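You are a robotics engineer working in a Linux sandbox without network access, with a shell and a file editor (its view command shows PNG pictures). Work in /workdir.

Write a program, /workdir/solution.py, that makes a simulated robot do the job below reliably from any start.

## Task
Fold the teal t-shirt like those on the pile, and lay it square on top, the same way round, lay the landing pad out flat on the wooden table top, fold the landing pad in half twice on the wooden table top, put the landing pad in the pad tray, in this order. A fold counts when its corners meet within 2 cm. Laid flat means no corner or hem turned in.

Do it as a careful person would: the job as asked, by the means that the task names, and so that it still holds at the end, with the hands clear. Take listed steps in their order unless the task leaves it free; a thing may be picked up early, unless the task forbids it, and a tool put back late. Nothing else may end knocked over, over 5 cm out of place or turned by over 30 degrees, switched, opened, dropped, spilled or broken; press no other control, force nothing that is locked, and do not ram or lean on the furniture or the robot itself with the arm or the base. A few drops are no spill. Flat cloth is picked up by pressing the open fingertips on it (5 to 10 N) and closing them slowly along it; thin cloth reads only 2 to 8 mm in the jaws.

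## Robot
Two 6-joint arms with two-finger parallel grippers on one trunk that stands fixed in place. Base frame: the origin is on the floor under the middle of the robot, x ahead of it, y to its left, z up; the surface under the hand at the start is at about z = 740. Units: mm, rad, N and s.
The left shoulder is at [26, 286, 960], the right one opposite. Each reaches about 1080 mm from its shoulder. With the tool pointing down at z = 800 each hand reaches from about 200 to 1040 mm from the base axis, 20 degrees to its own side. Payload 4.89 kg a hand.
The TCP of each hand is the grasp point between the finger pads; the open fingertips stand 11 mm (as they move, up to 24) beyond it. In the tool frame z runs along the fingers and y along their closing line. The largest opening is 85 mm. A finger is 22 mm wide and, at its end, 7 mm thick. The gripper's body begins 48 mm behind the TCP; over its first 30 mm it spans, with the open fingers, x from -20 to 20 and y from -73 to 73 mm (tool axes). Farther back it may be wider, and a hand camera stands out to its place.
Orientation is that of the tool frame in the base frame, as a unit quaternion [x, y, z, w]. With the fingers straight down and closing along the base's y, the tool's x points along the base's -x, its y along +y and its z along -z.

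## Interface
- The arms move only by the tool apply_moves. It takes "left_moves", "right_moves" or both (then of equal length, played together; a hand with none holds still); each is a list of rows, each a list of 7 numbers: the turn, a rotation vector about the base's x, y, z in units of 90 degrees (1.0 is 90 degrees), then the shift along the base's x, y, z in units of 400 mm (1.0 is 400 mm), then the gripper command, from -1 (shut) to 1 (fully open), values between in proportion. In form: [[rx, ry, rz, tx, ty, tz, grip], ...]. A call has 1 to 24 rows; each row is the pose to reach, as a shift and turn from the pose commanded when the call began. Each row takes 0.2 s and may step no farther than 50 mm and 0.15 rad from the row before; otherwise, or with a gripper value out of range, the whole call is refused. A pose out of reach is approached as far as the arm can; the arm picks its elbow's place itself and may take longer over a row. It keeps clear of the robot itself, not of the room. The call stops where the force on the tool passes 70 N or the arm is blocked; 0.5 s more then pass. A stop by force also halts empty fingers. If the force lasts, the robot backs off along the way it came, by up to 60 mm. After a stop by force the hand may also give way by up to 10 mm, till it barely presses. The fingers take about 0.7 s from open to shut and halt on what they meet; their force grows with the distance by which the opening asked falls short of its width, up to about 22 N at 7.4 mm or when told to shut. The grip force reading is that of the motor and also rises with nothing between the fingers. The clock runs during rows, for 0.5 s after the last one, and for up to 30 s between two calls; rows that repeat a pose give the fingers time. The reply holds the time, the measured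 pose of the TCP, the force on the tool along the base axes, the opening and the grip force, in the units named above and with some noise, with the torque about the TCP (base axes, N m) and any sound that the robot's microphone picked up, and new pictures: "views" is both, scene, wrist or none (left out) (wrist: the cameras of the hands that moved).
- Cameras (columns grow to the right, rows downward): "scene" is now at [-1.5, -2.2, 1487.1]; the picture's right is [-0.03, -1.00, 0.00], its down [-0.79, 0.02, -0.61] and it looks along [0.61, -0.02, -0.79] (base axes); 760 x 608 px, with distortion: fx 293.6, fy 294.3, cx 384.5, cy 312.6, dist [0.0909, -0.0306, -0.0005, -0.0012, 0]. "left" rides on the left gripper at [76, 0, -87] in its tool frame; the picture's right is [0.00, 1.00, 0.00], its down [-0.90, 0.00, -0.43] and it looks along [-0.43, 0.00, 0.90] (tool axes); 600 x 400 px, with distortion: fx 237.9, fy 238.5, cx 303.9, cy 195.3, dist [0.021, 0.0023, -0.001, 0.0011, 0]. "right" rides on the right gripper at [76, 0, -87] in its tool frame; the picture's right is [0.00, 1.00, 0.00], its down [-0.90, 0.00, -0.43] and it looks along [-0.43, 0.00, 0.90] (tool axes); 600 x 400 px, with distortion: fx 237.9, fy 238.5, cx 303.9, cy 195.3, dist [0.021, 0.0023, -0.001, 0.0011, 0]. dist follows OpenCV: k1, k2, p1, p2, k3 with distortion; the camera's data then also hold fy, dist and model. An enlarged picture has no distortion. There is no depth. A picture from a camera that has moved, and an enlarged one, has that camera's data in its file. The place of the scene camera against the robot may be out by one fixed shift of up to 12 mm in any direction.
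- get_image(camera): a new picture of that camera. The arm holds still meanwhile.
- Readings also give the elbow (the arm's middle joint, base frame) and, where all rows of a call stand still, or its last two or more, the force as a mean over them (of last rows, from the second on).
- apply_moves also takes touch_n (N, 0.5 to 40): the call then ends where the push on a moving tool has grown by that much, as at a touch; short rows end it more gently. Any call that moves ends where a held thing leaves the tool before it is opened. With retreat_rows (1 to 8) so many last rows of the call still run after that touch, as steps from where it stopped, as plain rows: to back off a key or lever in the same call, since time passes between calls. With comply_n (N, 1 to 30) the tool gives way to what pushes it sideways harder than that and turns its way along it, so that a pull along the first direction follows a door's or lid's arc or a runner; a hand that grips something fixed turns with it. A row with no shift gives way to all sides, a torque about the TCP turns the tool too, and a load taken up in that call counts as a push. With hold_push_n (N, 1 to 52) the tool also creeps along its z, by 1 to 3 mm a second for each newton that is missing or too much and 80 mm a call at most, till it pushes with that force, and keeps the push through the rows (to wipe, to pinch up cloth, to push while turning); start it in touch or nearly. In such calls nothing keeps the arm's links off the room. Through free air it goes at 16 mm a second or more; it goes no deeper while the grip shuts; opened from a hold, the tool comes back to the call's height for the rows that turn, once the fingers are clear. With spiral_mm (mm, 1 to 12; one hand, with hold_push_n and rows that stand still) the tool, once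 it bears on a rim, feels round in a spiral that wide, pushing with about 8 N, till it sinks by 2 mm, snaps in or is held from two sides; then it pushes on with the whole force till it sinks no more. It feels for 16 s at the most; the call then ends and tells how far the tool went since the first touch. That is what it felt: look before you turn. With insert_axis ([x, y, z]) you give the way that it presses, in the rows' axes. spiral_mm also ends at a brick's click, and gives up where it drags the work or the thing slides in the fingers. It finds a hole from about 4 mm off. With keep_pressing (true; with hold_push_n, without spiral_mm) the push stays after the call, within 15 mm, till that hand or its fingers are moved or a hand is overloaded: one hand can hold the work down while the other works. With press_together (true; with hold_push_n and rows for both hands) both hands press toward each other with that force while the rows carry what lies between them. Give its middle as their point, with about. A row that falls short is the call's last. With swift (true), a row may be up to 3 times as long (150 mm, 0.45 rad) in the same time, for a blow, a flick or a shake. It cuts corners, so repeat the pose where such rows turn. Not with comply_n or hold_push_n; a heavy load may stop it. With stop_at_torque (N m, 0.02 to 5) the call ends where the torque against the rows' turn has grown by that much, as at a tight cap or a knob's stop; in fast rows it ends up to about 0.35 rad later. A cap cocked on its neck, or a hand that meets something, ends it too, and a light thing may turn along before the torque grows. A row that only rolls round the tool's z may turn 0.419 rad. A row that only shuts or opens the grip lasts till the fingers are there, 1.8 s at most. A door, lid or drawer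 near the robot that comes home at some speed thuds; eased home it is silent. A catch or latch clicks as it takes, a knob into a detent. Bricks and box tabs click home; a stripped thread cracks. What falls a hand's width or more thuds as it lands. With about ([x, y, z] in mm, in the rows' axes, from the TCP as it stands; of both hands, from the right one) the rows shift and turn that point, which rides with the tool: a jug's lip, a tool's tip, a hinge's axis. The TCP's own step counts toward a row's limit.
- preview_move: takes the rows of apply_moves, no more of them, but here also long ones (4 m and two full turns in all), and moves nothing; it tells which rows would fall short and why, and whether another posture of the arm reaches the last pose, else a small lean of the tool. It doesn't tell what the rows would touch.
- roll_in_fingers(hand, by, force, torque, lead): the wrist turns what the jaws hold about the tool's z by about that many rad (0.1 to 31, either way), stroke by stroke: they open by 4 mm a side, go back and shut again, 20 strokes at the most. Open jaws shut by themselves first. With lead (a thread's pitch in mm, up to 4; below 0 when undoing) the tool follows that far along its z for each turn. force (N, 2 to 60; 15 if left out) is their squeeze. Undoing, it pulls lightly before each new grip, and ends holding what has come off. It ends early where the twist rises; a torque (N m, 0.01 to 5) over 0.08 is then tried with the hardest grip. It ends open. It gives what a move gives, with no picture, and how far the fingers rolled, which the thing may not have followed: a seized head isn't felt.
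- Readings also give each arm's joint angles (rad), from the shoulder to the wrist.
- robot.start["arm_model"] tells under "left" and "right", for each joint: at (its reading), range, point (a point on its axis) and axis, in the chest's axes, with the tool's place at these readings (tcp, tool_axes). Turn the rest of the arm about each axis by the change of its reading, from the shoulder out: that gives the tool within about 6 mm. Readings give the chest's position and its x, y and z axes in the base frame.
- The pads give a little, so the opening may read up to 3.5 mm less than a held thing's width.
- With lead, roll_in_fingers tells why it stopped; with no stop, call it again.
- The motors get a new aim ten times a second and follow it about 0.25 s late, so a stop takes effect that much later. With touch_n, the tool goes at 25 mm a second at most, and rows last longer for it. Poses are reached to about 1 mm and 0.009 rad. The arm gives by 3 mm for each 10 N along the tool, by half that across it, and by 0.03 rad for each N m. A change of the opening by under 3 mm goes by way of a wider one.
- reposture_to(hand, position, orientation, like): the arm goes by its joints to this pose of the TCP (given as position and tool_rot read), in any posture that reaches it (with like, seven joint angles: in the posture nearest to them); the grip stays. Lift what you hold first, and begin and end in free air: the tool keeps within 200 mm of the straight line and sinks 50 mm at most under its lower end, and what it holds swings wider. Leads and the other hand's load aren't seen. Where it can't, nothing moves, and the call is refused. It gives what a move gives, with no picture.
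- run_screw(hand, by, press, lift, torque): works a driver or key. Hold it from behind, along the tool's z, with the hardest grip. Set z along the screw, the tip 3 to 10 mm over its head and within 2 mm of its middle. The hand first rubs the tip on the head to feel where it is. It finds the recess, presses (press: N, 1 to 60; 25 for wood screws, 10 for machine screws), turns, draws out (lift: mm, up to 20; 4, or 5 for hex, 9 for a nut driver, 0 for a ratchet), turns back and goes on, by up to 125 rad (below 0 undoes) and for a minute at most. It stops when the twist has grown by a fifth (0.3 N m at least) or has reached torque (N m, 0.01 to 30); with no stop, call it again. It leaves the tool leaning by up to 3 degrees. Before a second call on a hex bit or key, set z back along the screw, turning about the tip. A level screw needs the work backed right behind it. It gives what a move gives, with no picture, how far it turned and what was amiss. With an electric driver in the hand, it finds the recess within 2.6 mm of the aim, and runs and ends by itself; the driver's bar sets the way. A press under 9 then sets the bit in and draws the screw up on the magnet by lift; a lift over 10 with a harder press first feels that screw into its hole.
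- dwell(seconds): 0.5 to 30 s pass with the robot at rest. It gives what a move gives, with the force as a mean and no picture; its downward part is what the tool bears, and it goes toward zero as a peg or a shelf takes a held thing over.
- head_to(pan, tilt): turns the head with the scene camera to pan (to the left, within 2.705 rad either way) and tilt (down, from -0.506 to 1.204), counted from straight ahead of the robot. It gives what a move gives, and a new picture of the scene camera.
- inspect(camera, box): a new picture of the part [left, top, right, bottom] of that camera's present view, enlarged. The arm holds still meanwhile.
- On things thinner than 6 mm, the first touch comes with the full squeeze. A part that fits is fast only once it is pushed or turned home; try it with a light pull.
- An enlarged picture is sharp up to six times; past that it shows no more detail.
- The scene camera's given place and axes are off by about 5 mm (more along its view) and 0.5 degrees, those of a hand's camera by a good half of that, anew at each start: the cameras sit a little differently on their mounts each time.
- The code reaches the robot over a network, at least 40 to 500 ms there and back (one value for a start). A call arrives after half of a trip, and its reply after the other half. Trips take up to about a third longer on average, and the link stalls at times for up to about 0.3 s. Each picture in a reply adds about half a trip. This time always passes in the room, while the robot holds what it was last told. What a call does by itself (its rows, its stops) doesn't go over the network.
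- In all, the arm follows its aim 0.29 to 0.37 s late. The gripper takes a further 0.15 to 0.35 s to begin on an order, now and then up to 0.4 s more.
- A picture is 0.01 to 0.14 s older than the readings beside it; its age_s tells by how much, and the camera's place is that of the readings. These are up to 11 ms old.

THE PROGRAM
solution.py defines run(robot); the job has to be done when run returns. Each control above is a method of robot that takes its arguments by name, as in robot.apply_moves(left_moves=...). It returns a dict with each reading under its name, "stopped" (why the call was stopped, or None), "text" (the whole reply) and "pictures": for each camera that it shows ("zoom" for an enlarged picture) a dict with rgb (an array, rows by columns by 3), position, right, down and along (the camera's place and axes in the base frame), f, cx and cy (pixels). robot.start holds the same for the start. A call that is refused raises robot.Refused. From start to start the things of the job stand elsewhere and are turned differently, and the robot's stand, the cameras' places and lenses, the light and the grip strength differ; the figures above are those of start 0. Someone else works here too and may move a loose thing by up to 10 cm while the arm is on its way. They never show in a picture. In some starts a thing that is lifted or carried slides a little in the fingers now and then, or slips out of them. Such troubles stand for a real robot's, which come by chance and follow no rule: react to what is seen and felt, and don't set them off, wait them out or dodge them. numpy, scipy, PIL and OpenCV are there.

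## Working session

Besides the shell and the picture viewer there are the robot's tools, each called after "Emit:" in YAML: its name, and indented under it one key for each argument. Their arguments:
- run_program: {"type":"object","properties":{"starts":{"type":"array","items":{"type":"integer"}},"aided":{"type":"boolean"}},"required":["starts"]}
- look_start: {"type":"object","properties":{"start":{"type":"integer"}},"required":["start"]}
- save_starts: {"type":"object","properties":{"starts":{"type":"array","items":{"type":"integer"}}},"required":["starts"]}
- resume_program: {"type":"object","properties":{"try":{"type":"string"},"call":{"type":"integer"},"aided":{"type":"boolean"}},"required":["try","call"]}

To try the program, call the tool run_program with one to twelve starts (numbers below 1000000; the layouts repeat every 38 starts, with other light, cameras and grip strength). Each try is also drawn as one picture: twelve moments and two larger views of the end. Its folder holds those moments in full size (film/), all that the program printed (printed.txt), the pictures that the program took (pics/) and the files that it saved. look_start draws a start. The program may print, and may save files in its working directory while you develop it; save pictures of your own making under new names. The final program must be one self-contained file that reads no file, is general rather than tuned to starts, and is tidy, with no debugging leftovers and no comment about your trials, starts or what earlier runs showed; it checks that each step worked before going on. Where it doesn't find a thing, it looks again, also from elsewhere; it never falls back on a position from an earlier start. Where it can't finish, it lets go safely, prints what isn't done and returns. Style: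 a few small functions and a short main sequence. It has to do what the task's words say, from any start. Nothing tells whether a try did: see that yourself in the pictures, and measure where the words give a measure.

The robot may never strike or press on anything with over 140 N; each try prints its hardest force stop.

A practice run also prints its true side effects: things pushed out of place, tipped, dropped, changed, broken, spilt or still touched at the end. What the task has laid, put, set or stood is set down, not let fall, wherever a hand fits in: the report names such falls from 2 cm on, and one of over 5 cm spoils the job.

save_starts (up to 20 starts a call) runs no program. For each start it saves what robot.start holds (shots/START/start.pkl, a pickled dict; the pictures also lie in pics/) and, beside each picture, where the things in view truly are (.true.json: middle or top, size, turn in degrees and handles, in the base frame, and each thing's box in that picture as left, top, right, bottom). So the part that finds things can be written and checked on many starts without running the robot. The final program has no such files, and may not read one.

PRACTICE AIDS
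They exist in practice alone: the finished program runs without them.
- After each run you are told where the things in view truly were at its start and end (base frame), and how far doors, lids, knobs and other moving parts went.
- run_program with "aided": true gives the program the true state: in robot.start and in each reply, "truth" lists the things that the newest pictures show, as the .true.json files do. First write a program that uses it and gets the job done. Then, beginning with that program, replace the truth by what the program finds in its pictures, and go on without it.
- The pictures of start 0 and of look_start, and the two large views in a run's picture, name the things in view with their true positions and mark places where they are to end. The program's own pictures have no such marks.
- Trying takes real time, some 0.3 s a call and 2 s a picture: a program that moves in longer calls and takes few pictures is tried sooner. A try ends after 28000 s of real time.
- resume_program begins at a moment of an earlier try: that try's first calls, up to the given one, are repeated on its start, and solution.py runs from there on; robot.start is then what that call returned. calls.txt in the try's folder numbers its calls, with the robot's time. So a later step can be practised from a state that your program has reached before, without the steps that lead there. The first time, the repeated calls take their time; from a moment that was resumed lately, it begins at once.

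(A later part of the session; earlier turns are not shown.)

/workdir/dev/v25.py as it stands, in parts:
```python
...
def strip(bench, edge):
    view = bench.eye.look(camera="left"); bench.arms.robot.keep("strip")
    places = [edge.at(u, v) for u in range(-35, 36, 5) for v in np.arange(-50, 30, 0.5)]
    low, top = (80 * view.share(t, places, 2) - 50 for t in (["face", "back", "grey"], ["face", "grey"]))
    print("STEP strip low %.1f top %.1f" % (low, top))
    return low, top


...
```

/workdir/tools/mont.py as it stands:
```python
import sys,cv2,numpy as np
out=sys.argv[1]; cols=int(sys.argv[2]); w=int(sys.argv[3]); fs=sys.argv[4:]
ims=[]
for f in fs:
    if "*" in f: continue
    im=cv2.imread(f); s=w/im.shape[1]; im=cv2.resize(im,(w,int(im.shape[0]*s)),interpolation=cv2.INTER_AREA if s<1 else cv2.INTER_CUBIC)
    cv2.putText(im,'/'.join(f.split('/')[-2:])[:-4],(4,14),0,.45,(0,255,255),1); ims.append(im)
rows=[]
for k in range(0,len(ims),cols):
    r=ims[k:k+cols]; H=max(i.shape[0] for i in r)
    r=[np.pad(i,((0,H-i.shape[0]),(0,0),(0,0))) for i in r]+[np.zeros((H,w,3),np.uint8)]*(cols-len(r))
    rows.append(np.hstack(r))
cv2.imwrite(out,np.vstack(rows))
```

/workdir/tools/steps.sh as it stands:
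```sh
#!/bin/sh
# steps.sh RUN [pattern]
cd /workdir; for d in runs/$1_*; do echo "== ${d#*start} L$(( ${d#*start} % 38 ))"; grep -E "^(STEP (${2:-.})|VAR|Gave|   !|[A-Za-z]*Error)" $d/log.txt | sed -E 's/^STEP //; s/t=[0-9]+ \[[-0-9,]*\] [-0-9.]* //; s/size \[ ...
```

Emit:
run_program:
  starts: [722,723,724,725,726,727,728,729,730,737,732,734]
  aided: true

```text
start 722: the program ran to its end; ended at 356 s after 200 calls; force stops 0; side effects: none; picture: runs/055_start722/film.png
truly, at the start (base frame, mm): teal t-shirt middle [606.0, -300.0, 742.0], its own corners (two of the hem, then the upper outer ends) [[375.0, -133.0, 742.0], [375.0, -466.0, 742.0], [721.0, -552.0, 743.0], [721.0, -47.0, 743.0]], the middle of its top edge [809.0, -300.0, 742.0], 100% lying open; landing pad middle [520.0, 118.0, 741.0], its own corners [[302.0, 285.0, 731.0], [355.0, -93.0, 741.0], [729.0, -44.0, 744.0], [675.0, 334.0, 741.0]], 100% lying open; wooden table top top [705.0, -300.0, 740.0], turned -90.0 degrees; pad tray top [910.0, 336.0, 744.0], turned -171.0 degrees
truly, at the end (base frame, mm): teal t-shirt middle [541.0, -709.0, 797.0], its own corners (two of the hem, then the upper outer ends) [[623.0, -647.0, 788.0], [618.0, -736.0, 791.0], [580.0, -684.0, 786.0], [585.0, -765.0, 806.0]], the middle of its top edge [652.0, -715.0, 783.0], 28% lying open; landing pad middle [890.0, 325.0, 750.0], its own corners [[796.0, 237.0, 767.0], [810.0, 241.0, 745.0], [795.0, 242.0, 745.0], [802.0, 247.0, 748.0]], 27% lying open; wooden table top top [705.0, -300.0, 740.0], turned -90.0 degrees; pad tray top [910.0, 336.0, 744.0], turned -171.0 degrees; folded teal t-shirt middle [545.0, -705.0, 771.0], turned -89.0 degrees; folded teal t-shirt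 middle [555.0, -700.0, 750.0], turned -91.0 degrees

start 723: the program ran to its end; ended at 131 s after 78 calls; force stops 0; side effects: none; picture: runs/055_start723/film.png
truly, at the start (base frame, mm): teal t-shirt middle [456.0, -250.0, 742.0], its own corners (two of the hem, then the upper outer ends) [[225.0, -83.0, 742.0], [225.0, -416.0, 742.0], [571.0, -502.0, 743.0], [571.0, 2.0, 743.0]], the middle of its top edge [659.0, -250.0, 742.0], 100% lying open; landing pad middle [353.0, 119.0, 755.0], its own corners [[246.0, 233.0, 754.0], [243.0, 23.0, 741.0], [459.0, 27.0, 741.0], [457.0, 218.0, 741.0]], 35% lying open; wooden table top top [555.0, -250.0, 740.0], turned -90.0 degrees; pad tray top [665.0, 365.0, 744.0], turned -89.0 degrees; pad tray middle [665.0, 365.0, 757.0], turned -89.0 degrees
truly, at the end (base frame, mm): teal t-shirt middle [389.0, -622.0, 788.0], its own corners (two of the hem, then the upper outer ends) [[418.0, -447.0, 749.0], [481.0, -512.0, 752.0], [445.0, -633.0, 785.0], [431.0, -716.0, 813.0]], the middle of its top edge [481.0, -643.0, 786.0], 33% lying open; landing pad middle [353.0, 119.0, 755.0], its own corners [[246.0, 233.0, 754.0], [243.0, 23.0, 741.0], [459.0, 27.0, 741.0], [457.0, 218.0, 741.0]], 35% lying open; wooden table top top [555.0, -250.0, 740.0], turned -90.0 degrees; pad tray top [665.0, 365.0, 744.0], turned -89.0 degrees; folded teal t-shirt middle [395.0, -655.0, 771.0], turned -89.0 degrees; folded teal t-shirt middle [405.0, -651.0, 750.0], turned -91.0 degrees; pad tray middle [665.0, 365.0, 757.0], turned -89.0 degrees

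start 724: the program ran to its end; ended at 311 s after 163 calls; force stops 0; side effects: none; picture: runs/055_start724/film.png
truly, at the start (base frame, mm): teal t-shirt middle [506.0, -150.0, 742.0], its own corners (two of the hem, then the upper outer ends) [[275.0, 17.0, 742.0], [275.0, -317.0, 742.0], [621.0, -402.0, 743.0], [621.0, 102.0, 743.0]], the middle of its top edge [709.0, -150.0, 742.0], 100% lying open; landing pad middle [399.0, 246.0, 740.0], its own corners [[210.0, 445.0, 731.0], [207.0, 63.0, 728.0], [581.0, 54.0, 747.0], [586.0, 435.0, 741.0]], 100% lying open; wooden table top top [605.0, -150.0, 740.0], turned -90.0 degrees; pad tray top [803.0, 288.0, 744.0], turned -163.0 degrees; pad tray middle [803.0, 288.0, 757.0], turned -163.0 degrees
truly, at the end (base frame, mm): teal t-shirt middle [446.0, -557.0, 797.0], its own corners (two of the hem, then the upper outer ends) [[548.0, -491.0, 791.0], [534.0, -583.0, 795.0], [476.0, -538.0, 786.0], [493.0, -621.0, 810.0]], the middle of its top edge [548.0, -565.0, 783.0], 26% lying open; landing pad middle [806.0, 290.0, 749.0], its own corners [[725.0, 189.0, 757.0], [734.0, 192.0, 745.0], [717.0, 194.0, 746.0], [729.0, 199.0, 748.0]], 26% lying open; wooden table top top [605.0, -150.0, 740.0], turned -90.0 degrees; pad tray top [803.0, 288.0, 744.0], turned -163.0 degrees; folded teal t-shirt middle [445.0, -555.0, 771.0], turned -89.0 degrees; folded teal t-shirt middle [455.0, -551.0, 750.0], turned -91.0 degrees

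start 725: the program ran to its end; ended at 315 s after 165 calls; force stops 0; side effects: none; picture: runs/055_start725/film.png
truly, at the start (base frame, mm): teal t-shirt middle [606.0, -150.0, 742.0], its own corners (two of the hem, then the upper outer ends) [[375.0, 17.0, 742.0], [375.0, -316.0, 742.0], [721.0, -402.0, 743.0], [721.0, 102.0, 743.0]], the middle of its top edge [809.0, -150.0, 742.0], 100% lying open; landing pad middle [483.0, 261.0, 739.0], its own corners [[313.0, 435.0, 686.0], [313.0, 56.0, 731.0], [686.0, 92.0, 748.0], [644.0, 471.0, 741.0]], 100% lying open; wooden table top top [705.0, -150.0, 740.0], turned -90.0 degrees; pad tray top [868.0, 253.0, 744.0], turned 1.0 degrees; folded teal t-shirt middle [545.0, -555.0, 771.0], turned -89.0 degrees; folded teal t-shirt middle [555.0, -551.0, 750.0], turned -91.0 degrees; pad tray middle [868.0, 253.0, 757.0], turned 1.0 degrees
truly, at the end (base frame, mm): teal t-shirt middle [535.0, -566.0, 795.0], its own corners (two of the hem, then the upper outer ends) [[624.0, -473.0, 783.0], [609.0, -600.0, 793.0], [605.0, -580.0, 791.0], [592.0, -632.0, 811.0]], the middle of its top edge [641.0, -574.0, 783.0], 29% lying open; landing pad middle [495.0, -129.0, 746.0], its own corners [[510.0, -248.0, 759.0], [538.0, -236.0, 741.0], [532.0, -248.0, 741.0], [540.0, -244.0, 744.0]], 25% lying open; wooden table top top [705.0, -150.0, 740.0], turned -90.0 degrees; pad tray top [868.0, 253.0, 744.0], turned 1.0 degrees; folded teal t-shirt middle [545.0, -555.0, 771.0], turned -89.0 degrees; folded teal t-shirt middle [555.0, -551.0, 750.0], turned -91.0 degrees

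start 726: the program ran to its end; ended at 299 s after 164 calls; force stops 0; side effects: none; picture: runs/055_start726/film.png
truly, at the start (base frame, mm): teal t-shirt middle [606.0, -300.0, 742.0], its own corners (two of the hem, then the upper outer ends) [[375.0, -133.0, 742.0], [375.0, -466.0, 742.0], [721.0, -552.0, 743.0], [721.0, -47.0, 742.0]], the middle of its top edge [809.0, -300.0, 742.0], 100% lying open; landing pad middle [531.0, 105.0, 741.0], its own corners [[324.0, 289.0, 741.0], [350.0, -92.0, 741.0], [727.0, -72.0, 746.0], [702.0, 308.0, 741.0]], 100% lying open; wooden table top top [705.0, -300.0, 740.0], turned -90.0 degrees; pad tray top [895.0, 173.0, 744.0], turned -64.0 degrees; pad tray middle [895.0, 173.0, 757.0], turned -64.0 degrees; folded teal t-shirt middle [545.0, -704.0, 771.0], turned -89.0 degrees
truly, at the end (base frame, mm): teal t-shirt middle [545.0, -695.0, 794.0], its own corners (two of the hem, then the upper outer ends) [[635.0, -599.0, 764.0], [618.0, -738.0, 791.0], [580.0, -682.0, 786.0], [623.0, -728.0, 794.0]], the middle of its top edge [650.0, -729.0, 783.0], 29% lying open; landing pad middle [902.0, 178.0, 749.0], its own corners [[833.0, 70.0, 755.0], [846.0, 68.0, 745.0], [829.0, 69.0, 745.0], [842.0, 74.0, 748.0]], 26% lying open; wooden table top top [705.0, -300.0, 740.0], turned -90.0 degrees; pad tray top [895.0, 173.0, 744.0], turned -64.0 degrees; folded teal t-shirt middle [545.0, -705.0, 771.0], turned -89.0 degrees; folded teal t-shirt middle [555.0, -700.0, 750.0], turned -91.0 degrees

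start 727: the program ran to its end; ended at 366 s after 209 calls; force stops 0; side effects: none; picture: runs/055_start727/film.png
truly, at the start (base frame, mm): teal t-shirt middle [556.0, -250.0, 742.0], its own corners (two of the hem, then the upper outer ends) [[325.0, -83.0, 742.0], [325.0, -416.0, 742.0], [671.0, -502.0, 743.0], [671.0, 2.0, 743.0]], the middle of its top edge [759.0, -250.0, 742.0], 100% lying open; landing pad middle [453.0, 119.0, 755.0], its own corners [[346.0, 233.0, 754.0], [343.0, 23.0, 741.0], [559.0, 27.0, 741.0], [557.0, 218.0, 741.0]], 35% lying open; wooden table top top [655.0, -250.0, 740.0], turned -90.0 degrees; pad tray top [736.0, 277.0, 744.0], turned 84.0 degrees; pad tray middle [736.0, 277.0, 757.0], turned 84.0 degrees
truly, at the end (base frame, mm): teal t-shirt middle [485.0, -661.0, 794.0], its own corners (two of the hem, then the upper outer ends) [[583.0, -545.0, 764.0], [564.0, -692.0, 793.0], [539.0, -658.0, 792.0], [549.0, -724.0, 808.0]], the middle of its top edge [594.0, -676.0, 783.0], 29% lying open; landing pad middle [456.0, -153.0, 745.0], its own corners [[483.0, -280.0, 754.0], [488.0, -264.0, 741.0], [477.0, -274.0, 741.0], [487.0, -275.0, 741.0]], 26% lying open; wooden table top top [655.0, -250.0, 740.0], turned -90.0 degrees; pad tray top [736.0, 277.0, 744.0], turned 84.0 degrees; folded teal t-shirt middle [495.0, -655.0, 771.0], turned -89.0 degrees; folded teal t-shirt middle [505.0, -651.0, 750.0], turned -91.0 degrees

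start 728: the program ran to its end; ended at 494 s after 237 calls; force stops 0; side effects: none; picture: runs/055_start728/film.png
truly, at the start (base frame, mm): teal t-shirt middle [556.0, -100.0, 742.0], its own corners (two of the hem, then the upper outer ends) [[325.0, 67.0, 742.0], [325.0, -267.0, 742.0], [671.0, -352.0, 743.0], [671.0, 152.0, 743.0]], the middle of its top edge [759.0, -100.0, 742.0], 100% lying open; landing pad middle [477.0, 309.0, 741.0], its own corners [[291.0, 514.0, 741.0], [277.0, 132.0, 741.0], [653.0, 111.0, 745.0], [668.0, 492.0, 747.0]], 100% lying open; wooden table top top [655.0, -100.0, 740.0], turned -90.0 degrees; pad tray top [810.0, 490.0, 744.0], turned 25.0 degrees; pad tray middle [810.0, 490.0, 757.0], turned 25.0 degrees
truly, at the end (base frame, mm): teal t-shirt middle [487.0, -511.0, 798.0], its own corners (two of the hem, then the upper outer ends) [[576.0, -460.0, 789.0], [572.0, -545.0, 788.0], [537.0, -498.0, 786.0], [535.0, -572.0, 811.0]], the middle of its top edge [591.0, -503.0, 783.0], 26% lying open; landing pad middle [810.0, 471.0, 749.0], its own corners [[760.0, 352.0, 763.0], [773.0, 360.0, 745.0], [757.0, 356.0, 745.0], [762.0, 353.0, 747.0]], 27% lying open; wooden table top top [655.0, -100.0, 740.0], turned -90.0 degrees; pad tray top [810.0, 490.0, 744.0], turned 25.0 degrees; folded teal t-shirt middle [495.0, -507.0, 771.0], turned -89.0 degrees; folded teal t-shirt middle [505.0, -501.0, 750.0], turned -91.0 degrees; pad tray middle [810.0, 490.0, 757.0], turned 25.0 degrees

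start 729: the program ran to its end; ended at 377 s after 215 calls; force stops 0; side effects: none; picture: runs/055_start729/film.png
truly, at the start (base frame, mm): teal t-shirt middle [556.0, -200.0, 742.0], its own corners (two of the hem, then the upper outer ends) [[325.0, -33.0, 742.0], [325.0, -366.0, 742.0], [671.0, -452.0, 743.0], [671.0, 52.0, 743.0]], the middle of its top edge [759.0, -200.0, 742.0], 100% lying open; landing pad middle [432.0, 218.0, 739.0], its own corners [[259.0, 431.0, 727.0], [267.0, 52.0, 686.0], [598.0, 13.0, 749.0], [631.0, 393.0, 741.0]], 99% lying open; wooden table top top [655.0, -200.0, 740.0], turned -90.0 degrees; pad tray top [787.0, 396.0, 744.0], turned 6.0 degrees; pad tray middle [787.0, 396.0, 757.0], turned 6.0 degrees; folded teal t-shirt middle [495.0, -605.0, 771.0], turned -89.0 degrees; folded teal t-shirt middle [505.0, -601.0, 750.0], turned -91.0 degrees
truly, at the end (base frame, mm): teal t-shirt middle [492.0, -600.0, 796.0], its own corners (two of the hem, then the upper outer ends) [[586.0, -500.0, 774.0], [578.0, -625.0, 793.0], [540.0, -580.0, 788.0], [543.0, -676.0, 806.0]], the middle of its top edge [597.0, -608.0, 784.0], 27% lying open; landing pad middle [783.0, 403.0, 749.0], its own corners [[865.0, 304.0, 758.0], [866.0, 313.0, 745.0], [861.0, 297.0, 745.0], [858.0, 311.0, 748.0]], 26% lying open; wooden table top top [655.0, -200.0, 740.0], turned -90.0 degrees; pad tray top [787.0, 396.0, 744.0], turned 6.0 degrees; folded teal t-shirt middle [495.0, -605.0, 771.0], turned -89.0 degrees; folded teal t-shirt middle [505.0, -601.0, 750.0], turned -91.0 degrees; pad tray middle [787.0, 396.0, 757.0], turned 6.0 degrees

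start 730: the program ran to its end; ended at 97 s after 56 calls; force stops 0; side effects: none; picture: runs/055_start730/film.png
truly, at the start (base frame, mm): teal t-shirt middle [506.0, -250.0, 742.0], its own corners (two of the hem, then the upper outer ends) [[275.0, -83.0, 742.0], [275.0, -416.0, 742.0], [621.0, -502.0, 743.0], [621.0, 3.0, 743.0]], the middle of its top edge [709.0, -250.0, 742.0], 100% lying open; landing pad middle [379.0, 159.0, 738.0], its own corners [[212.0, 336.0, 685.0], [209.0, -43.0, 726.0], [580.0, -12.0, 748.0], [543.0, 367.0, 741.0]], 98% lying open; wooden table top top [605.0, -250.0, 740.0], turned -90.0 degrees; pad tray top [732.0, 375.0, 744.0], turned -18.0 degrees; pad tray middle [732.0, 375.0, 757.0], turned -18.0 degrees; folded teal t-shirt middle [445.0, -655.0, 771.0], turned -89.0 degrees; folded teal t-shirt middle [455.0, -650.0, 750.0], turned -91.0 degrees
truly, at the end (base frame, mm): teal t-shirt middle [605.0, -317.0, 754.0], its own corners (two of the hem, then the upper outer ends) [[686.0, -214.0, 750.0], [698.0, -333.0, 755.0], [653.0, -302.0, 753.0], [677.0, -358.0, 772.0]], the middle of its top edge [719.0, -302.0, 746.0], 30% lying open; landing pad middle [379.0, 159.0, 738.0], its own corners [[212.0, 336.0, 685.0], [209.0, -43.0, 726.0], [580.0, -13.0, 741.0], [543.0, 367.0, 741.0]], 98% lying open; wooden table top top [605.0, -250.0, 740.0], turned -90.0 degrees; pad tray top [732.0, 375.0, 744.0], turned -18.0 degrees; folded teal t-shirt middle [445.0, -655.0, 771.0], turned -89.0 degrees; folded teal t-shirt middle [455.0, -650.0, 750.0], turned -91.0 degrees; pad tray middle [732.0, 375.0, 757.0], turned -18.0 degrees

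start 737: the program ran to its end; ended at 429 s after 197 calls; force stops 1, the hardest at 70 N; side effects: none; picture: runs/055_start737/film.png
truly, at the start (base frame, mm): teal t-shirt middle [506.0, -200.0, 742.0], its own corners (two of the hem, then the upper outer ends) [[275.0, -33.0, 742.0], [275.0, -366.0, 742.0], [621.0, -452.0, 743.0], [621.0, 53.0, 743.0]], the middle of its top edge [709.0, -200.0, 742.0], 100% lying open; landing pad middle [403.0, 169.0, 755.0], its own corners [[296.0, 283.0, 754.0], [293.0, 73.0, 741.0], [509.0, 77.0, 741.0], [507.0, 268.0, 741.0]], 35% lying open; wooden table top top [605.0, -200.0, 740.0], turned -90.0 degrees; pad tray top [763.0, 272.0, 744.0], turned -51.0 degrees; pad tray middle [763.0, 272.0, 757.0], turned -51.0 degrees; folded teal t-shirt middle [445.0, -605.0, 771.0], turned -89.0 degrees
truly, at the end (base frame, mm): teal t-shirt middle [447.0, -611.0, 796.0], its own corners (two of the hem, then the upper outer ends) [[537.0, -557.0, 787.0], [519.0, -671.0, 784.0], [487.0, -625.0, 791.0], [529.0, -640.0, 799.0]], the middle of its top edge [555.0, -621.0, 784.0], 26% lying open; landing pad middle [776.0, 268.0, 749.0], its own corners [[750.0, 140.0, 748.0], [760.0, 149.0, 745.0], [743.0, 144.0, 745.0], [768.0, 152.0, 747.0]], 27% lying open; wooden table top top [605.0, -200.0, 740.0], turned -90.0 degrees; pad tray top [763.0, 272.0, 744.0], turned -51.0 degrees; folded teal t-shirt middle [445.0, -605.0, 771.0], turned -89.0 degrees; folded teal t-shirt middle [455.0, -600.0, 750.0], turned -91.0 degrees

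start 732: the program ran to its end; ended at 123 s after 76 calls; force stops 0; side effects: none; picture: runs/055_start732/film.png
truly, at the start (base frame, mm): teal t-shirt middle [606.0, -100.0, 742.0], its own corners (two of the hem, then the upper outer ends) [[375.0, 67.0, 742.0], [375.0, -266.0, 742.0], [721.0, -352.0, 743.0], [721.0, 152.0, 743.0]], the middle of its top edge [809.0, -100.0, 742.0], 100% lying open; landing pad middle [505.0, 331.0, 741.0], its own corners [[309.0, 525.0, 733.0], [315.0, 143.0, 738.0], [692.0, 144.0, 749.0], [686.0, 526.0, 741.0]], 100% lying open; wooden table top top [705.0, -100.0, 740.0], turned -90.0 degrees; pad tray top [856.0, 327.0, 744.0], turned -1.0 degrees
truly, at the end (base frame, mm): teal t-shirt middle [536.0, -475.0, 788.0], its own corners (two of the hem, then the upper outer ends) [[540.0, -299.0, 750.0], [618.0, -358.0, 747.0], [592.0, -491.0, 783.0], [605.0, -553.0, 803.0]], the middle of its top edge [640.0, -499.0, 783.0], 35% lying open; landing pad middle [505.0, 331.0, 741.0], its own corners [[309.0, 525.0, 733.0], [315.0, 143.0, 738.0], [693.0, 144.0, 741.0], [686.0, 526.0, 741.0]], 100% lying open; wooden table top top [705.0, -100.0, 740.0], turned -90.0 degrees; pad tray top [856.0, 327.0, 744.0], turned -1.0 degrees; folded teal t-shirt middle [545.0, -505.0, 771.0], turned -89.0 degrees; folded teal t-shirt middle [555.0, -501.0, 750.0], turned -91.0 degrees

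start 734: the program ran to its end; ended at 286 s after 163 calls; force stops 0; side effects: none; picture: runs/055_start734/film.png
truly, at the start (base frame, mm): teal t-shirt middle [656.0, -200.0, 742.0], its own corners (two of the hem, then the upper outer ends) [[425.0, -33.0, 742.0], [425.0, -367.0, 742.0], [771.0, -452.0, 743.0], [771.0, 52.0, 743.0]], the middle of its top edge [859.0, -200.0, 742.0], 100% lying open; landing pad middle [559.0, 209.0, 741.0], its own corners [[356.0, 395.0, 732.0], [376.0, 14.0, 741.0], [754.0, 30.0, 752.0], [732.0, 410.0, 741.0]], 100% lying open; wooden table top top [755.0, -200.0, 740.0], turned -90.0 degrees; pad tray top [894.0, 444.0, 744.0], turned -5.0 degrees; pad tray middle [894.0, 444.0, 757.0], turned -5.0 degrees
truly, at the end (base frame, mm): teal t-shirt middle [598.0, -601.0, 797.0], its own corners (two of the hem, then the upper outer ends) [[700.0, -508.0, 768.0], [674.0, -625.0, 783.0], [643.0, -579.0, 788.0], [638.0, -671.0, 810.0]], the middle of its top edge [699.0, -613.0, 783.0], 27% lying open; landing pad middle [888.0, 453.0, 749.0], its own corners [[952.0, 340.0, 757.0], [952.0, 349.0, 745.0], [943.0, 335.0, 746.0], [946.0, 348.0, 748.0]], 27% lying open; wooden table top top [755.0, -200.0, 740.0], turned -90.0 degrees; pad tray top [894.0, 444.0, 744.0], turned -5.0 degrees; folded teal t-shirt middle [595.0, -605.0, 771.0], turned -89.0 degrees; folded teal t-shirt middle [605.0, -601.0, 750.0], turned -91.0 degrees
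```

```bash
cd /workdir; tools/steps.sh 055 'fold_sides|fold_across|stack' | grep -v VAR | cut -c1-130 | sed 's/ open [0-9.]*//; s/corners //'; python3 tools/mont.py my/m.png 6 300 $(for k in 722 723 724 725 726 727; do ls runs/055_start$k/*fold_across.png; done) $(for k in 722 723 724 725 726 727; do ls runs/055_start$k/*_stack.png | grep -v corner; done) $(for k in 728 729 732 734 737 730; do ls runs/055_start$k/*fold_across.png; done) $(for k in 728 729 732 734 737; do ls runs/055_start$k/*_stack.png | grep -v corner; done)
```

```text
== 722 L0
fold_sides size [425,164] [[-209,32],[-202,1],[129,67],[129,-42]] neck [216,1] top 28
fold_across size [230,190] [[66,28],[69,-29],[40,2],[37,-51]] neck [108,4] top 42
stack size [210,195] [[76,49],[68,-39],[32,14],[34,-67]] neck [103,-20] top 87 pile [-4,-6]
== 723 L1
fold_sides size [427,172] [[-212,16],[-208,-10],[126,63],[127,-43]] neck [215,1] top 30
fold_across size [220,203] [[97,49],[84,-40],[53,6],[41,-65]] neck [107,8] top 35
stack size [225,269] [[-38,160],[44,122],[55,-4],[72,-86]] neck [92,0] top 90 pile [16,-42] FAIL the shirt is no
Gave up, as the shirt is not square on the pile. Not done: lay it on the pile, lay out and fold the landing pad, put it in the tra
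== 724 L2
fold_sides size [429,170] [[-212,15],[-209,-10],[125,71],[124,-61]] neck [216,4] top 26
fold_across size [221,189] [[97,36],[95,-48],[42,3],[44,-63]] neck [110,-1] top 33
stack size [204,195] [[104,55],[85,-36],[29,12],[42,-72]] neck [100,-19] top 84 pile [-2,-3]
== 725 L3
fold_sides size [426,166] [[-211,13],[-201,-5],[124,68],[129,-48]] neck [215,2] top 30
fold_across size [228,207] [[89,64],[61,-49],[64,-20],[52,-67]] neck [105,-10] top 40
stack size [202,205] [[90,84],[72,-43],[69,-23],[55,-74]] neck [105,-17] top 86 pile [9,3]
Gave up, as the do not meet. Not done: lay out and fold the landing pad, put it in the tray.
== 726 L4
fold_sides size [429,174] [[-207,13],[-208,-12],[123,68],[126,-44]] neck [217,2] top 26
fold_across size [224,206] [[95,65],[74,-39],[50,14],[82,-34]] neck [113,-17] top 36
stack size [210,210] [[87,98],[74,-41],[34,14],[78,-31]] neck [105,-31] top 87 pile [0,-10]
== 727 L5
fold_sides size [428,170] [[-209,13],[-209,-16],[117,64],[125,-45]] neck [212,-1] top 28
fold_across size [226,203] [[105,77],[72,-51],[58,-5],[57,-62]] neck [110,-17] top 35
stack size [196,203] [[96,107],[74,-40],[50,-6],[58,-72]] neck [104,-25] top 86 pile [6,-2]
Gave up, as the do not meet. Not done: lay out and fold the landing pad, put it in the tray.
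== 728 L6
fold_sides size [428,177] [[-211,14],[-209,-14],[124,70],[124,-39]] neck [217,2] top 28
fold_across size [225,193] [[88,45],[85,-49],[56,2],[45,-60]] neck [108,12] top 36
stack size [199,194] [[93,43],[82,-41],[51,9],[43,-65]] neck [105,-1] top 87 pile [9,4]
   ! call 112 stopped in row 4 (right hand): the held thing left the tool
== 729 L7
fold_sides size [429,170] [[-212,20],[-202,-2],[128,65],[127,-51]] neck [215,-3] top 30
fold_across size [229,187] [[95,45],[88,-28],[50,13],[46,-65]] neck [111,1] top 35
stack size [195,202] [[88,91],[82,-34],[43,10],[48,-86]] neck [101,-17] top 94 pile [-1,-16]
== 730 L8
fold_sides size [428,165] [[-212,14],[-208,-3],[125,65],[127,-40]] neck [214,0] top 30
fold_across size [229,225] [[101,77],[81,-42],[46,0],[55,-60]] neck [110,-17] top 38 FAIL the shirt is not folde
Gave up, as the shirt is not folded across. Not done: fold the t-shirt, lay it on the pile, lay out and fold the landing pad, put 
== 732 L10
fold_sides size [428,169] [[-208,14],[-210,-9],[127,73],[134,-34]] neck [216,2] top 28
fold_across size [227,201] [[79,47],[90,-54],[68,14],[67,-51]] neck [114,8] top 35
stack size [217,262] [[-35,162],[54,121],[57,-14],[84,-72]] neck [106,-11] top 88 pile [15,-38] FAIL the shirt i
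Gave up, as the shirt is not square on the pile. Not done: lay it on the pile, lay out and fold the landing pad, put it in the tra
== 734 L12
fold_sides size [429,168] [[-212,17],[-204,-7],[127,65],[128,-50]] neck [214,-2] top 29
fold_across size [219,198] [[97,64],[89,-46],[60,8],[39,-61]] neck [111,-5] top 39
stack size [203,195] [[100,88],[77,-29],[45,16],[42,-76]] neck [101,-17] top 91 pile [-3,-11]
== 737 L15
fold_sides size [424,161] [[-207,12],[-209,-6],[124,76],[130,-58]] neck [215,1] top 25
fold_across size [215,194] [[91,36],[74,-74],[41,-26],[84,-36]] neck [110,-16] top 38
stack size [207,180] [[90,44],[67,-69],[37,-22],[78,-39]] neck [105,-21] top 89 pile [-4,0]
   ! call 103 stopped in row 7 (left hand): the force on the tool passed its limit at 70 N
```

View /workdir/my/m.png

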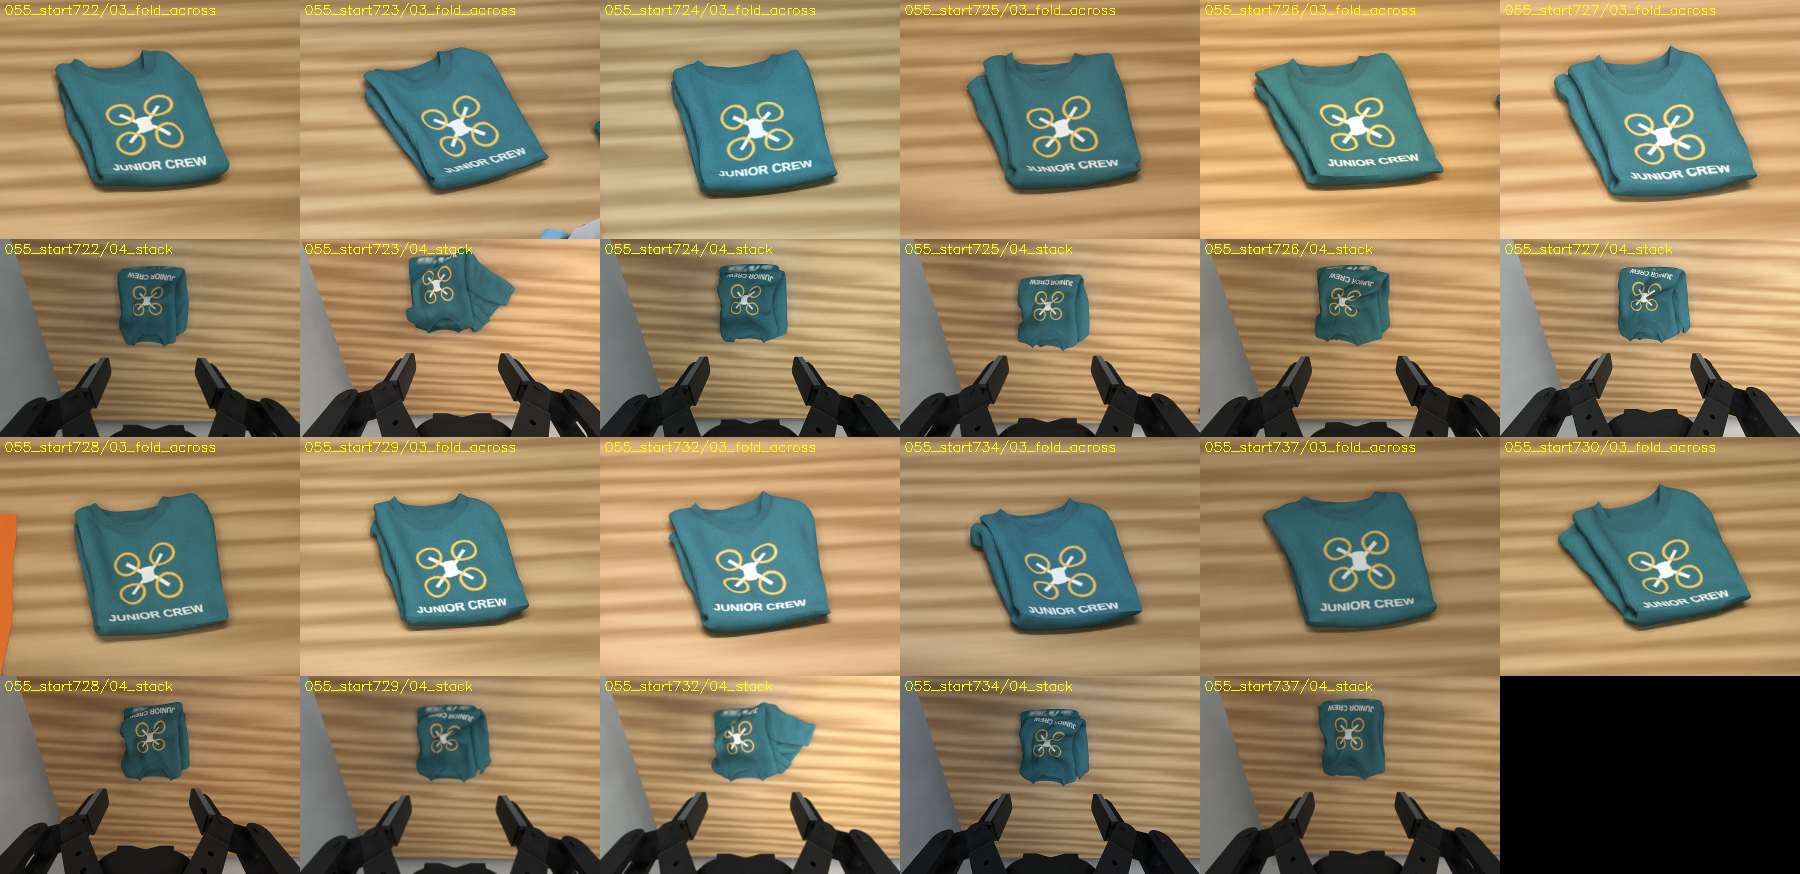

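```bash
cd /workdir; tools/steps.sh 055 'lay_flat|fold_once|fold_again|corner_stack|even_c|put_in' | grep -v -E "VAR|Gave" | sed -E 's/ open [0-9.]*//; s/^even_corners (apart [0-9]+).* max/ev \1 max/' | cut -c1-140; for d in runs/055_*; do grep -A9 "BEGIN stack" $d/log.txt | grep hold | sed 's/.* r /r /'; done
```

```text
== 722 L0
lay_flat size [386,383] sides [376,379,377,379] diag [538,530] turn -0.0 top 4
fold_once size [380,190] pairs [14,3] [9,2] max 15 top 25
fold_again size [201,192] up [[-12,0],[-12,2],[-31,-1]] max 31 top 36
 cs seen [4,4] [] true [[-21,23],[-13,14],[-14,14],[2,2]] z [1,1,3,3] max 31
 cs seen [-13,18] [[-6,12]] true [[-19,20],[-9,10],[-9,11],[-9,19]] z [1,2,3,20] max 21
even_corners size [201,192] apart 9 up [[-14,-1],[-13,-2],[-8,-6]] max 21 top 33
put_in_tray size [294,267] up [[-18,4],[-18,7],[-7,-6]] max 23 top 42
 cs seen [4,13] [[9,-2]] true [[-4,11],[6,-5],[4,-7],[6,10]] z [5,5,6,21] max 23
 cs seen [-1,5] [[12,-1]] true [[-2,12],[9,-3],[7,-5],[6,6]] z [5,5,7,35] max 31
 cs seen [6,-18] [[14,-3]] true [[1,11],[11,-5],[10,-7],[11,-21]] z [5,5,7,31] max 42
 cs seen [15,-23] [[17,-16],[15,-3]] true [[6,-4],[14,-19],[14,-7],[16,-27]] z [5,5,8,23] max 31
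 cs seen [15,-25] [] true [[5,-19],[13,-32],[5,-29],[17,-28]] z [5,5,8,27] max 26
even_corners size [294,267] apart 0 up [[-15,3],[-7,7],[-14,-2]] max 26 top 37
== 723 L1
== 724 L2
lay_flat size [386,384] sides [379,383,379,380] diag [542,534] turn 0.0 top 5
fold_once size [380,190] pairs [14,4] [12,-3] max 14 top 24
fold_again size [199,190] up [[-12,2],[-9,6],[-31,2]] max 31 top 42
 cs seen [6,2] [] true [[-17,25],[-10,15],[-15,15],[3,2]] z [1,1,3,1] max 31
 cs seen [-10,4] [[-5,10]] true [[-15,19],[-7,8],[-10,13],[-8,3]] z [1,2,4,12] max 20
even_corners size [199,190] apart 7 up [[-13,2],[-8,1],[-16,6]] max 20 top 40
put_in_tray size [284,265] up [[-16,7],[-3,8],[-9,0]] max 17 top 45
 cs seen [5,-2] [[6,-12]] true [[-1,3],[5,-13],[-5,-5],[5,-4]] z [5,6,8,17] max 17
even_corners size [284,265] apart 10 up [[-16,7],[-3,8],[-9,0]] max 17 top 45
== 725 L3
lay_flat size [386,381] sides [378,381,376,379] diag [539,532] turn -0.0 top 4
fold_once size [380,190] pairs [17,5] [7,-1] max 18 top 25
fold_again size [197,194] up [[-12,4],[-6,-2],[-27,-2]] max 27 top 37
 cs seen [2,4] [] true [[-18,20],[-12,9],[-12,18],[3,3]] z [1,1,3,1] max 27
 cs seen [-20,13] [[-9,3],[-11,16]] true [[-15,14],[-7,1],[-8,14],[-13,12]] z [1,1,4,12] max 17
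 cs seen [-15,-13] [[-8,3],[-9,17]] true [[-14,11],[-6,0],[-6,15],[-9,-15]] z [1,1,3,8] max 31
 cs seen [-14,3] [[-5,14],[-4,28]] true [[-12,22],[-3,12],[-1,26],[-8,0]] z [1,1,3,12] max 28
 cs seen [-10,5] [[-3,35],[0,25]] true [[-8,33],[3,24],[0,33],[-2,3]] z [1,1,4,19] max 35
even_corners size [197,194] apart 30 up [[-13,-1],[-6,-6],[-25,17]] max 35 top 33
== 726 L4
lay_flat size [386,382] sides [377,382,378,378] diag [540,531] turn 0.1 top 4
fold_once size [380,190] pairs [17,4] [9,-3] max 18 top 25
fold_again size [197,194] up [[-12,5],[-4,0],[-26,-1]] max 26 top 39
 cs seen [4,2] [] true [[-15,20],[-11,7],[-12,17],[3,2]] z [1,2,3,1] max 26
 cs seen [-15,7] [[-9,16],[-7,5]] true [[-13,15],[-7,4],[-8,14],[-10,7]] z [1,2,4,12] max 14
even_corners size [197,194] apart 11 up [[-12,3],[-5,-3],[-8,3]] max 14 top 36
put_in_tray size [289,267] up [[-15,8],[-1,7],[-11,7]] max 17 top 42
 cs seen [0,-2] [[0,12],[4,-4]] true [[1,11],[6,-5],[-3,5],[4,-2]] z [5,5,8,15] max 17
even_corners size [289,267] apart 17 up [[-15,8],[-1,7],[-11,7]] max 17 top 42
== 727 L5
lay_flat size [374,379] sides [367,370,346,348] diag [497,514] turn 0.1 top 16 FAIL the pad does not lie flat
lay_flat size [381,382] sides [375,376,367,374] diag [528,527] turn -0.3 top 7
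fold_once size [380,190] pairs [13,9] [8,-6] max 16 top 25
fold_again size [197,191] up [[-13,9],[-11,2],[-27,2]] max 27 top 36
 cs seen [7,2] [] true [[-16,23],[-13,7],[-9,14],[2,3]] z [1,1,1,1] max 27
 cs seen [-17,8] [[0,16],[-2,6]] true [[-13,18],[-5,4],[-4,15],[-16,7]] z [1,1,2,15] max 20
 cs seen [-8,-2] [[0,16],[-2,3]] true [[-13,18],[-4,4],[-2,14],[-7,-3]] z [1,1,2,15] max 26
 cs seen [-2,-4] [[1,14]] true [[-12,16],[-5,2],[-1,13],[-1,-6]] z [1,1,1,17] max 29
 cs seen [3,6] [] true [[-11,13],[-3,0],[0,9],[4,4]] z [1,1,1,14] max 21
even_corners size [197,191] apart 21 up [[-14,4],[-10,-5],[-16,-4]] max 21 top 32
== 728 L6
lay_flat size [380,383] sides [378,364,350,380] diag [536,504] turn 0.3 top 21 FAIL the pad does not lie flat
   ! call 112 stopped in row 4 (right hand): the held thing left the tool
lay_flat size [384,380] sides [378,367,367,377] diag [537,516] turn -0.0 top 12
fold_once size [380,190] pairs [15,5] [13,0] max 15 top 26
fold_again size [195,195] up [[-17,4],[-4,-3],[-25,-2]] max 25 top 35
 cs seen [6,2] [] true [[-15,19],[-6,5],[-10,18],[4,3]] z [1,1,5,1] max 25
 cs seen [-8,-5] [[1,3],[-7,18]] true [[-11,16],[0,3],[-6,16],[-5,-5]] z [1,2,6,12] max 24
 cs seen [3,-8] [[-3,11]] true [[-9,11],[0,-3],[-3,10],[2,-8]] z [1,2,4,7] max 23
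 cs seen [0,-8] [[0,7]] true [[-7,8],[3,-6],[-1,7],[2,-8]] z [1,2,4,10] max 21
 cs seen [-1,-14] [[2,4],[6,-9]] true [[-5,6],[4,-10],[2,3],[1,-13]] z [1,1,5,14] max 24
even_corners size [195,195] apart 18 up [[-17,4],[-6,-3],[-18,9]] max 24 top 34
put_in_tray size [294,265] up [[-19,5],[-13,-2],[1,-13]] max 31 top 39
 cs seen [-9,11] [[3,-11],[3,-2],[-2,15]] true [[-8,6],[2,-11],[2,-2],[0,15]] z [5,5,7,22] max 31
 cs seen [-1,-8] [[5,-1],[4,-9]] true [[-6,6],[3,-8],[4,-2],[6,-3]] z [5,5,7,23] max 24
even_corners size [294,265] apart 9 up [[-16,3],[-13,-2],[-15,-2]] max 24 top 38
== 729 L7
lay_flat size [380,387] sides [377,357,340,380] diag [539,486] turn 0.3 top 31 FAIL the pad does not lie flat
lay_flat size [376,382] sides [378,373,367,372] diag [537,516] turn -0.3 top 19
fold_once size [380,190] pairs [12,5] [14,0] max 14 top 26
fold_again size [196,193] up [[-16,3],[-9,0],[-26,0]] max 26 top 39
 cs seen [2,-1] [] true [[-17,20],[-7,6],[-11,13],[2,1]] z [1,1,3,4] max 26
 cs seen [-10,22] [[-4,4]] true [[-13,16],[-3,5],[-7,12],[-5,22]] z [1,1,4,15] max 23
 cs seen [-6,-4] [[-2,7],[-7,18]] true [[-10,19],[0,9],[-4,18],[-2,-2]] z [1,1,3,11] max 25
 cs seen [-1,13] [] true [[-9,20],[1,10],[-3,18],[4,14]] z [1,1,4,13] max 19
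even_corners size [196,193] apart 10 up [[-14,0],[-6,-3],[-13,-5]] max 19 top 35
put_in_tray size [266,285] up [[-15,7],[-1,8],[-9,2]] max 17 top 43
 cs seen [-10,-9] [[-5,-16]] true [[-10,-1],[-4,-17],[-15,-8],[-5,-9]] z [5,5,8,18] max 17
even_corners size [266,285] apart 9 up [[-15,7],[-1,8],[-9,2]] max 17 top 43
== 730 L8
== 732 L10
== 734 L12
lay_flat size [384,383] sides [376,379,376,380] diag [540,529] turn 0.3 top 7
fold_once size [380,190] pairs [16,3] [12,0] max 17 top 25
fold_again size [199,194] up [[-15,2],[-5,-2],[-29,-3]] max 29 top 42
 cs seen [5,-1] [] true [[-21,21],[-12,9],[-16,19],[2,3]] z [1,1,3,1] max 29
 cs seen [-13,10] [[-8,3]] true [[-18,16],[-11,4],[-14,14],[-11,13]] z [1,2,4,14] max 15
even_corners size [199,194] apart 9 up [[-14,3],[-5,-2],[-8,-3]] max 15 top 39
put_in_tray size [273,289] up [[-15,8],[-1,6],[-9,-1]] max 17 top 41
 cs seen [-4,-13] [[-3,-24]] true [[-9,-5],[-5,-21],[-12,-11],[-2,-11]] z [5,6,8,17] max 17
even_corners size [273,289] apart 10 up [[-15,8],[-1,6],[-9,-1]] max 17 top 41
== 737 L15
   ! call 103 stopped in row 7 (left hand): the force on the tool passed its limit at 70 N
lay_flat size [373,379] sides [297,371,373,374] diag [516,483] turn -0.1 top 32 FAIL the pad does not lie flat
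lay_flat size [383,378] sides [375,372,368,374] diag [533,519] turn -0.2 top 8
fold_once size [380,190] pairs [20,9] [10,-1] max 22 top 24
fold_again size [194,193] up [[-14,3],[6,-2],[-15,-4]] max 22 top 42
 cs seen [3,-3] [] true [[-12,9],[-4,-3],[-15,15],[2,0]] z [1,1,4,2] max 22
even_corners size [194,193] apart 11 up [[-14,3],[6,-2],[-15,-4]] max 22 top 42
put_in_tray size [284,267] up [[-16,7],[8,-3],[-13,-1]] max 26 top 41
 cs seen [0,-2] [] true [[-9,10],[-2,-6],[-13,18],[1,2]] z [5,5,7,8] max 26
even_corners size [284,267] apart 0 up [[-16,7],[8,-3],[-13,-1]] max 26 top 41
r [623,-420,775] F[0,2,10] o9.4 g26
r [533,-428,775] F[-1,3,8] o7.4 g37
r [584,-208,774] F[0,2,8] o10.1 g21
r [561,-272,777] F[0,2,8] o7.7 g33
r [620,-452,773] F[0,2,8] o8.0 g14
r [571,-370,775] F[0,1,9] o8.1 g31
r [538,-134,775] F[0,-1,9] o7.6 g34
r [571,-317,775] F[0,3,8] o7.9 g31
r [596,-227,775] F[1,2,8] o6.2 g14
r [640,-320,775] F[0,2,8] o6.7 g31
r [550,-254,774] F[0,1,8] o10.3 g22
```

```bash
cd /workdir
cat > tools/trace.py <<'E'
import sys,re,numpy as np
# trace.py log step : corner offsets through a step
on=False
for l in open(sys.argv[1]):
    if l.startswith('BEGIN '+sys.argv[2]): on=True
    if l.startswith('STEP '+sys.argv[2]): print(l.strip()[:150]); on=False
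    if on and '#' in l and ' l [' in l: last=re.search(r'#\d+',l).group(0)+' '+re.search(r' l (\[.*?\]) F\S+ (o\S+)',l).group(0)
    if on and 'TRUE land' in l:
        c,_,top,_=eval(l.split('land')[1]); c=np.array(c,float); d=c[[2,3,0]]-c[1]
        h=np.array(eval(re.search(r'\[.*?\]',last).group(0)))[:2]-c[1,:2]; a=np.arctan2(h[1],h[0])-0.5; R=np.array([[np.cos(a),np.sin(a)],[-np.sin(a),np.cos(a)]])
        print(' ',last,np.round(np.c_[d[:,:2]@R.T,d[:,2]]).astype(int).tolist(),int(np.linalg.norm(c[:,None]-c,axis=2).max()),top-740)
E
for k in 76 79 83; do python3 tools/trace.py runs/053_start$k/log.txt put_in_tray; done
```

```text
  #90  l [547,-26,767] F[2,2,8] o3.0 [[-10, 5, 1], [-5, 3, 2], [-22, 5, 2]] 22 40
  #92  l [680,301,835] F[1,0,-1] o2.9 [[-9, 6, 1], [-4, 4, 3], [-23, 8, 3]] 24 98
  #94  l [987,354,775] F[0,0,0] o3.0 [[-15, 6, 2], [-2, 5, 3], [-16, 4, 6]] 17 51
STEP put_in_tray t=179 [907,338] 0.16 size [287,266] up [[-14,9],[-1,6],[-15,7]] max 17 top 43 open 0.26 ok
  #90  l [518,-58,767] F[1,3,7] o3.3 [[-13, 1, 2], [-3, -2, 3], [-17, 2, 7]] 18 45
  #92  l [870,26,834] F[0,0,-1] o2.8 [[-13, 0, 1], [-4, 0, 3], [-19, -4, 7]] 20 104
  #94  l [865,341,777] F[0,-1,0] o2.8 [[-18, 2, 0], [-3, 4, 3], [-11, -5, 7]] 17 59
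STEP put_in_tray t=204 [869,256] 1.59 size [267,284] up [[-16,5],[-2,4],[-11,-3]] max 17 top 46 open 0.27 ok
  #96  l [563,-11,769] F[0,0,0] o44.5 [[-9, -10, 1], [9, -13, 3], [-9, -16, 3]] 19 39
  #97  l [555,-26,770] F[1,2,10] o7.7 [[-10, -9, 2], [9, -11, 3], [-6, -13, 5]] 18 37
  #99  l [807,172,833] F[0,0,0] o3.3 [[-10, -8, 2], [9, -12, 3], [-11, -15, 3]] 20 91
  #101  l [778,488,779] F[0,-1,9] o4.5 [[-12, -6, 2], [7, -7, 3], [-9, -10, 5]] 19 39
  #102  l [778,488,783] F[1,0,0] o29.7 [[-12, -6, 2], [7, -7, 3], [-10, -10, 6]] 19 40
STEP put_in_tray t=210 [784,397] 1.68 size [267,284] up [[-13,-5],[6,-8],[-11,-9]] max 19 top 38 open 0.26 ok
```

```bash
cd /workdir; tools/steps.sh 053 'fold_once|fold_again|put_in' | sed -E 's/ open [0-9.]*//; s/size \S+ //' | tr '\n' ' ' | sed 's/== /\n/g; s/fold_once //g; s/fold_again up/T/g; s/put_in_tray up/TRAY/g' | cut -c1-220; echo; python3 tools/mont.py my/m.png 3 560 runs/055_start722/*fold_again.png runs/055_start726/*fold_again.png runs/055_start737/*fold_again.png $(ls runs/055_start726/*corner_stack.png | head -3)
```

```text
102 L26 VAR drift 2 (0, 6) pairs [20,3] [4,0] max 20 top 26 T [[-9,3],[-6,-2],[-25,-5]] max 26 top 38 TRAY [[-12,9],[-3,9],[-11,-2]] max 15 top 44 
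76 L0 VAR drift 0 (0, 0) pairs [15,4] [8,-2] max 16 top 25 T [[-11,4],[-8,-3],[-28,-4]] max 29 top 37 TRAY [[-14,9],[-1,6],[-15,7]] max 17 top 43 
77 L1 VAR drift 0 (0, 6) pairs [21,6] [13,1] max 22 top 28 T [[-17,1],[4,-6],[-24,-5]] max 27 top 34 TRAY [[-19,5],[12,-8],[-10,-5]] max 33 top 34 
78 L2 VAR drift 1 (0, 6) pairs [14,4] [4,0] max 14 top 24 T [[-10,4],[5,-2],[-13,-2]] max 17 top 36 TRAY [[-13,8],[6,-1],[9,-9]] max 28 top 36 
79 L3 VAR drift 2 (0, 0) pairs [13,6] [7,4] max 14 top 25 T [[-12,-1],[-3,-4],[-21,-3]] max 22 top 49 TRAY [[-16,5],[-2,4],[-11,-3]] max 17 top 46 
83 L7 VAR drift 1 (0, 0) pairs [15,2] [8,10] max 15 top 25 T [[-10,-9],[8,-13],[-18,-12]] max 26 top 40 TRAY [[-13,-5],[6,-8],[-11,-9]] max 19 top 38 
84 L8 VAR drift 2 (0, 6) pairs [16,3] [9,12] max 16 top 25 T [[-11,-10],[10,-18],[-7,-19]] max 23 top 34 TRAY [[-15,-9],[14,-16],[9,-24]] max 29 top 37 
85 L9 VAR drift 0 (0, 0) pairs [18,4] [11,-2] max 19 top 26 T [[-14,4],[-10,1],[-29,-2]] max 29 top 32 TRAY [[-16,8],[0,9],[-13,1]] max 18 top 44 
86 L10 VAR drift 1 (0, 6) pairs [11,3] [13,12] max 18 top 26 T [[-16,-3],[18,-12],[-6,-11]] max 36 top 42 TRAY [[-17,4],[10,-12],[5,-28]] max 39 top 57 
88 L12 VAR drift 2 (0, 0) Gave up the pad does not lie flat 
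90 L14 VAR drift 0 (0, 6) pairs [16,3] [10,-5] max 17 top 26 T [[-17,10],[12,3],[-17,4]] max 31 top 41 TRAY [[-18,10],[16,-1],[-8,1]] max 36 top 36 
98 L22 VAR drift 1 (0, 0) pairs [16,3] [6,2] max 16 top 26 T [[-12,4],[-7,-1],[-24,-4]] max 24 top 34 TRAY [[-15,4],[-13,0],[-5,-11]] max 19 top 36 
```

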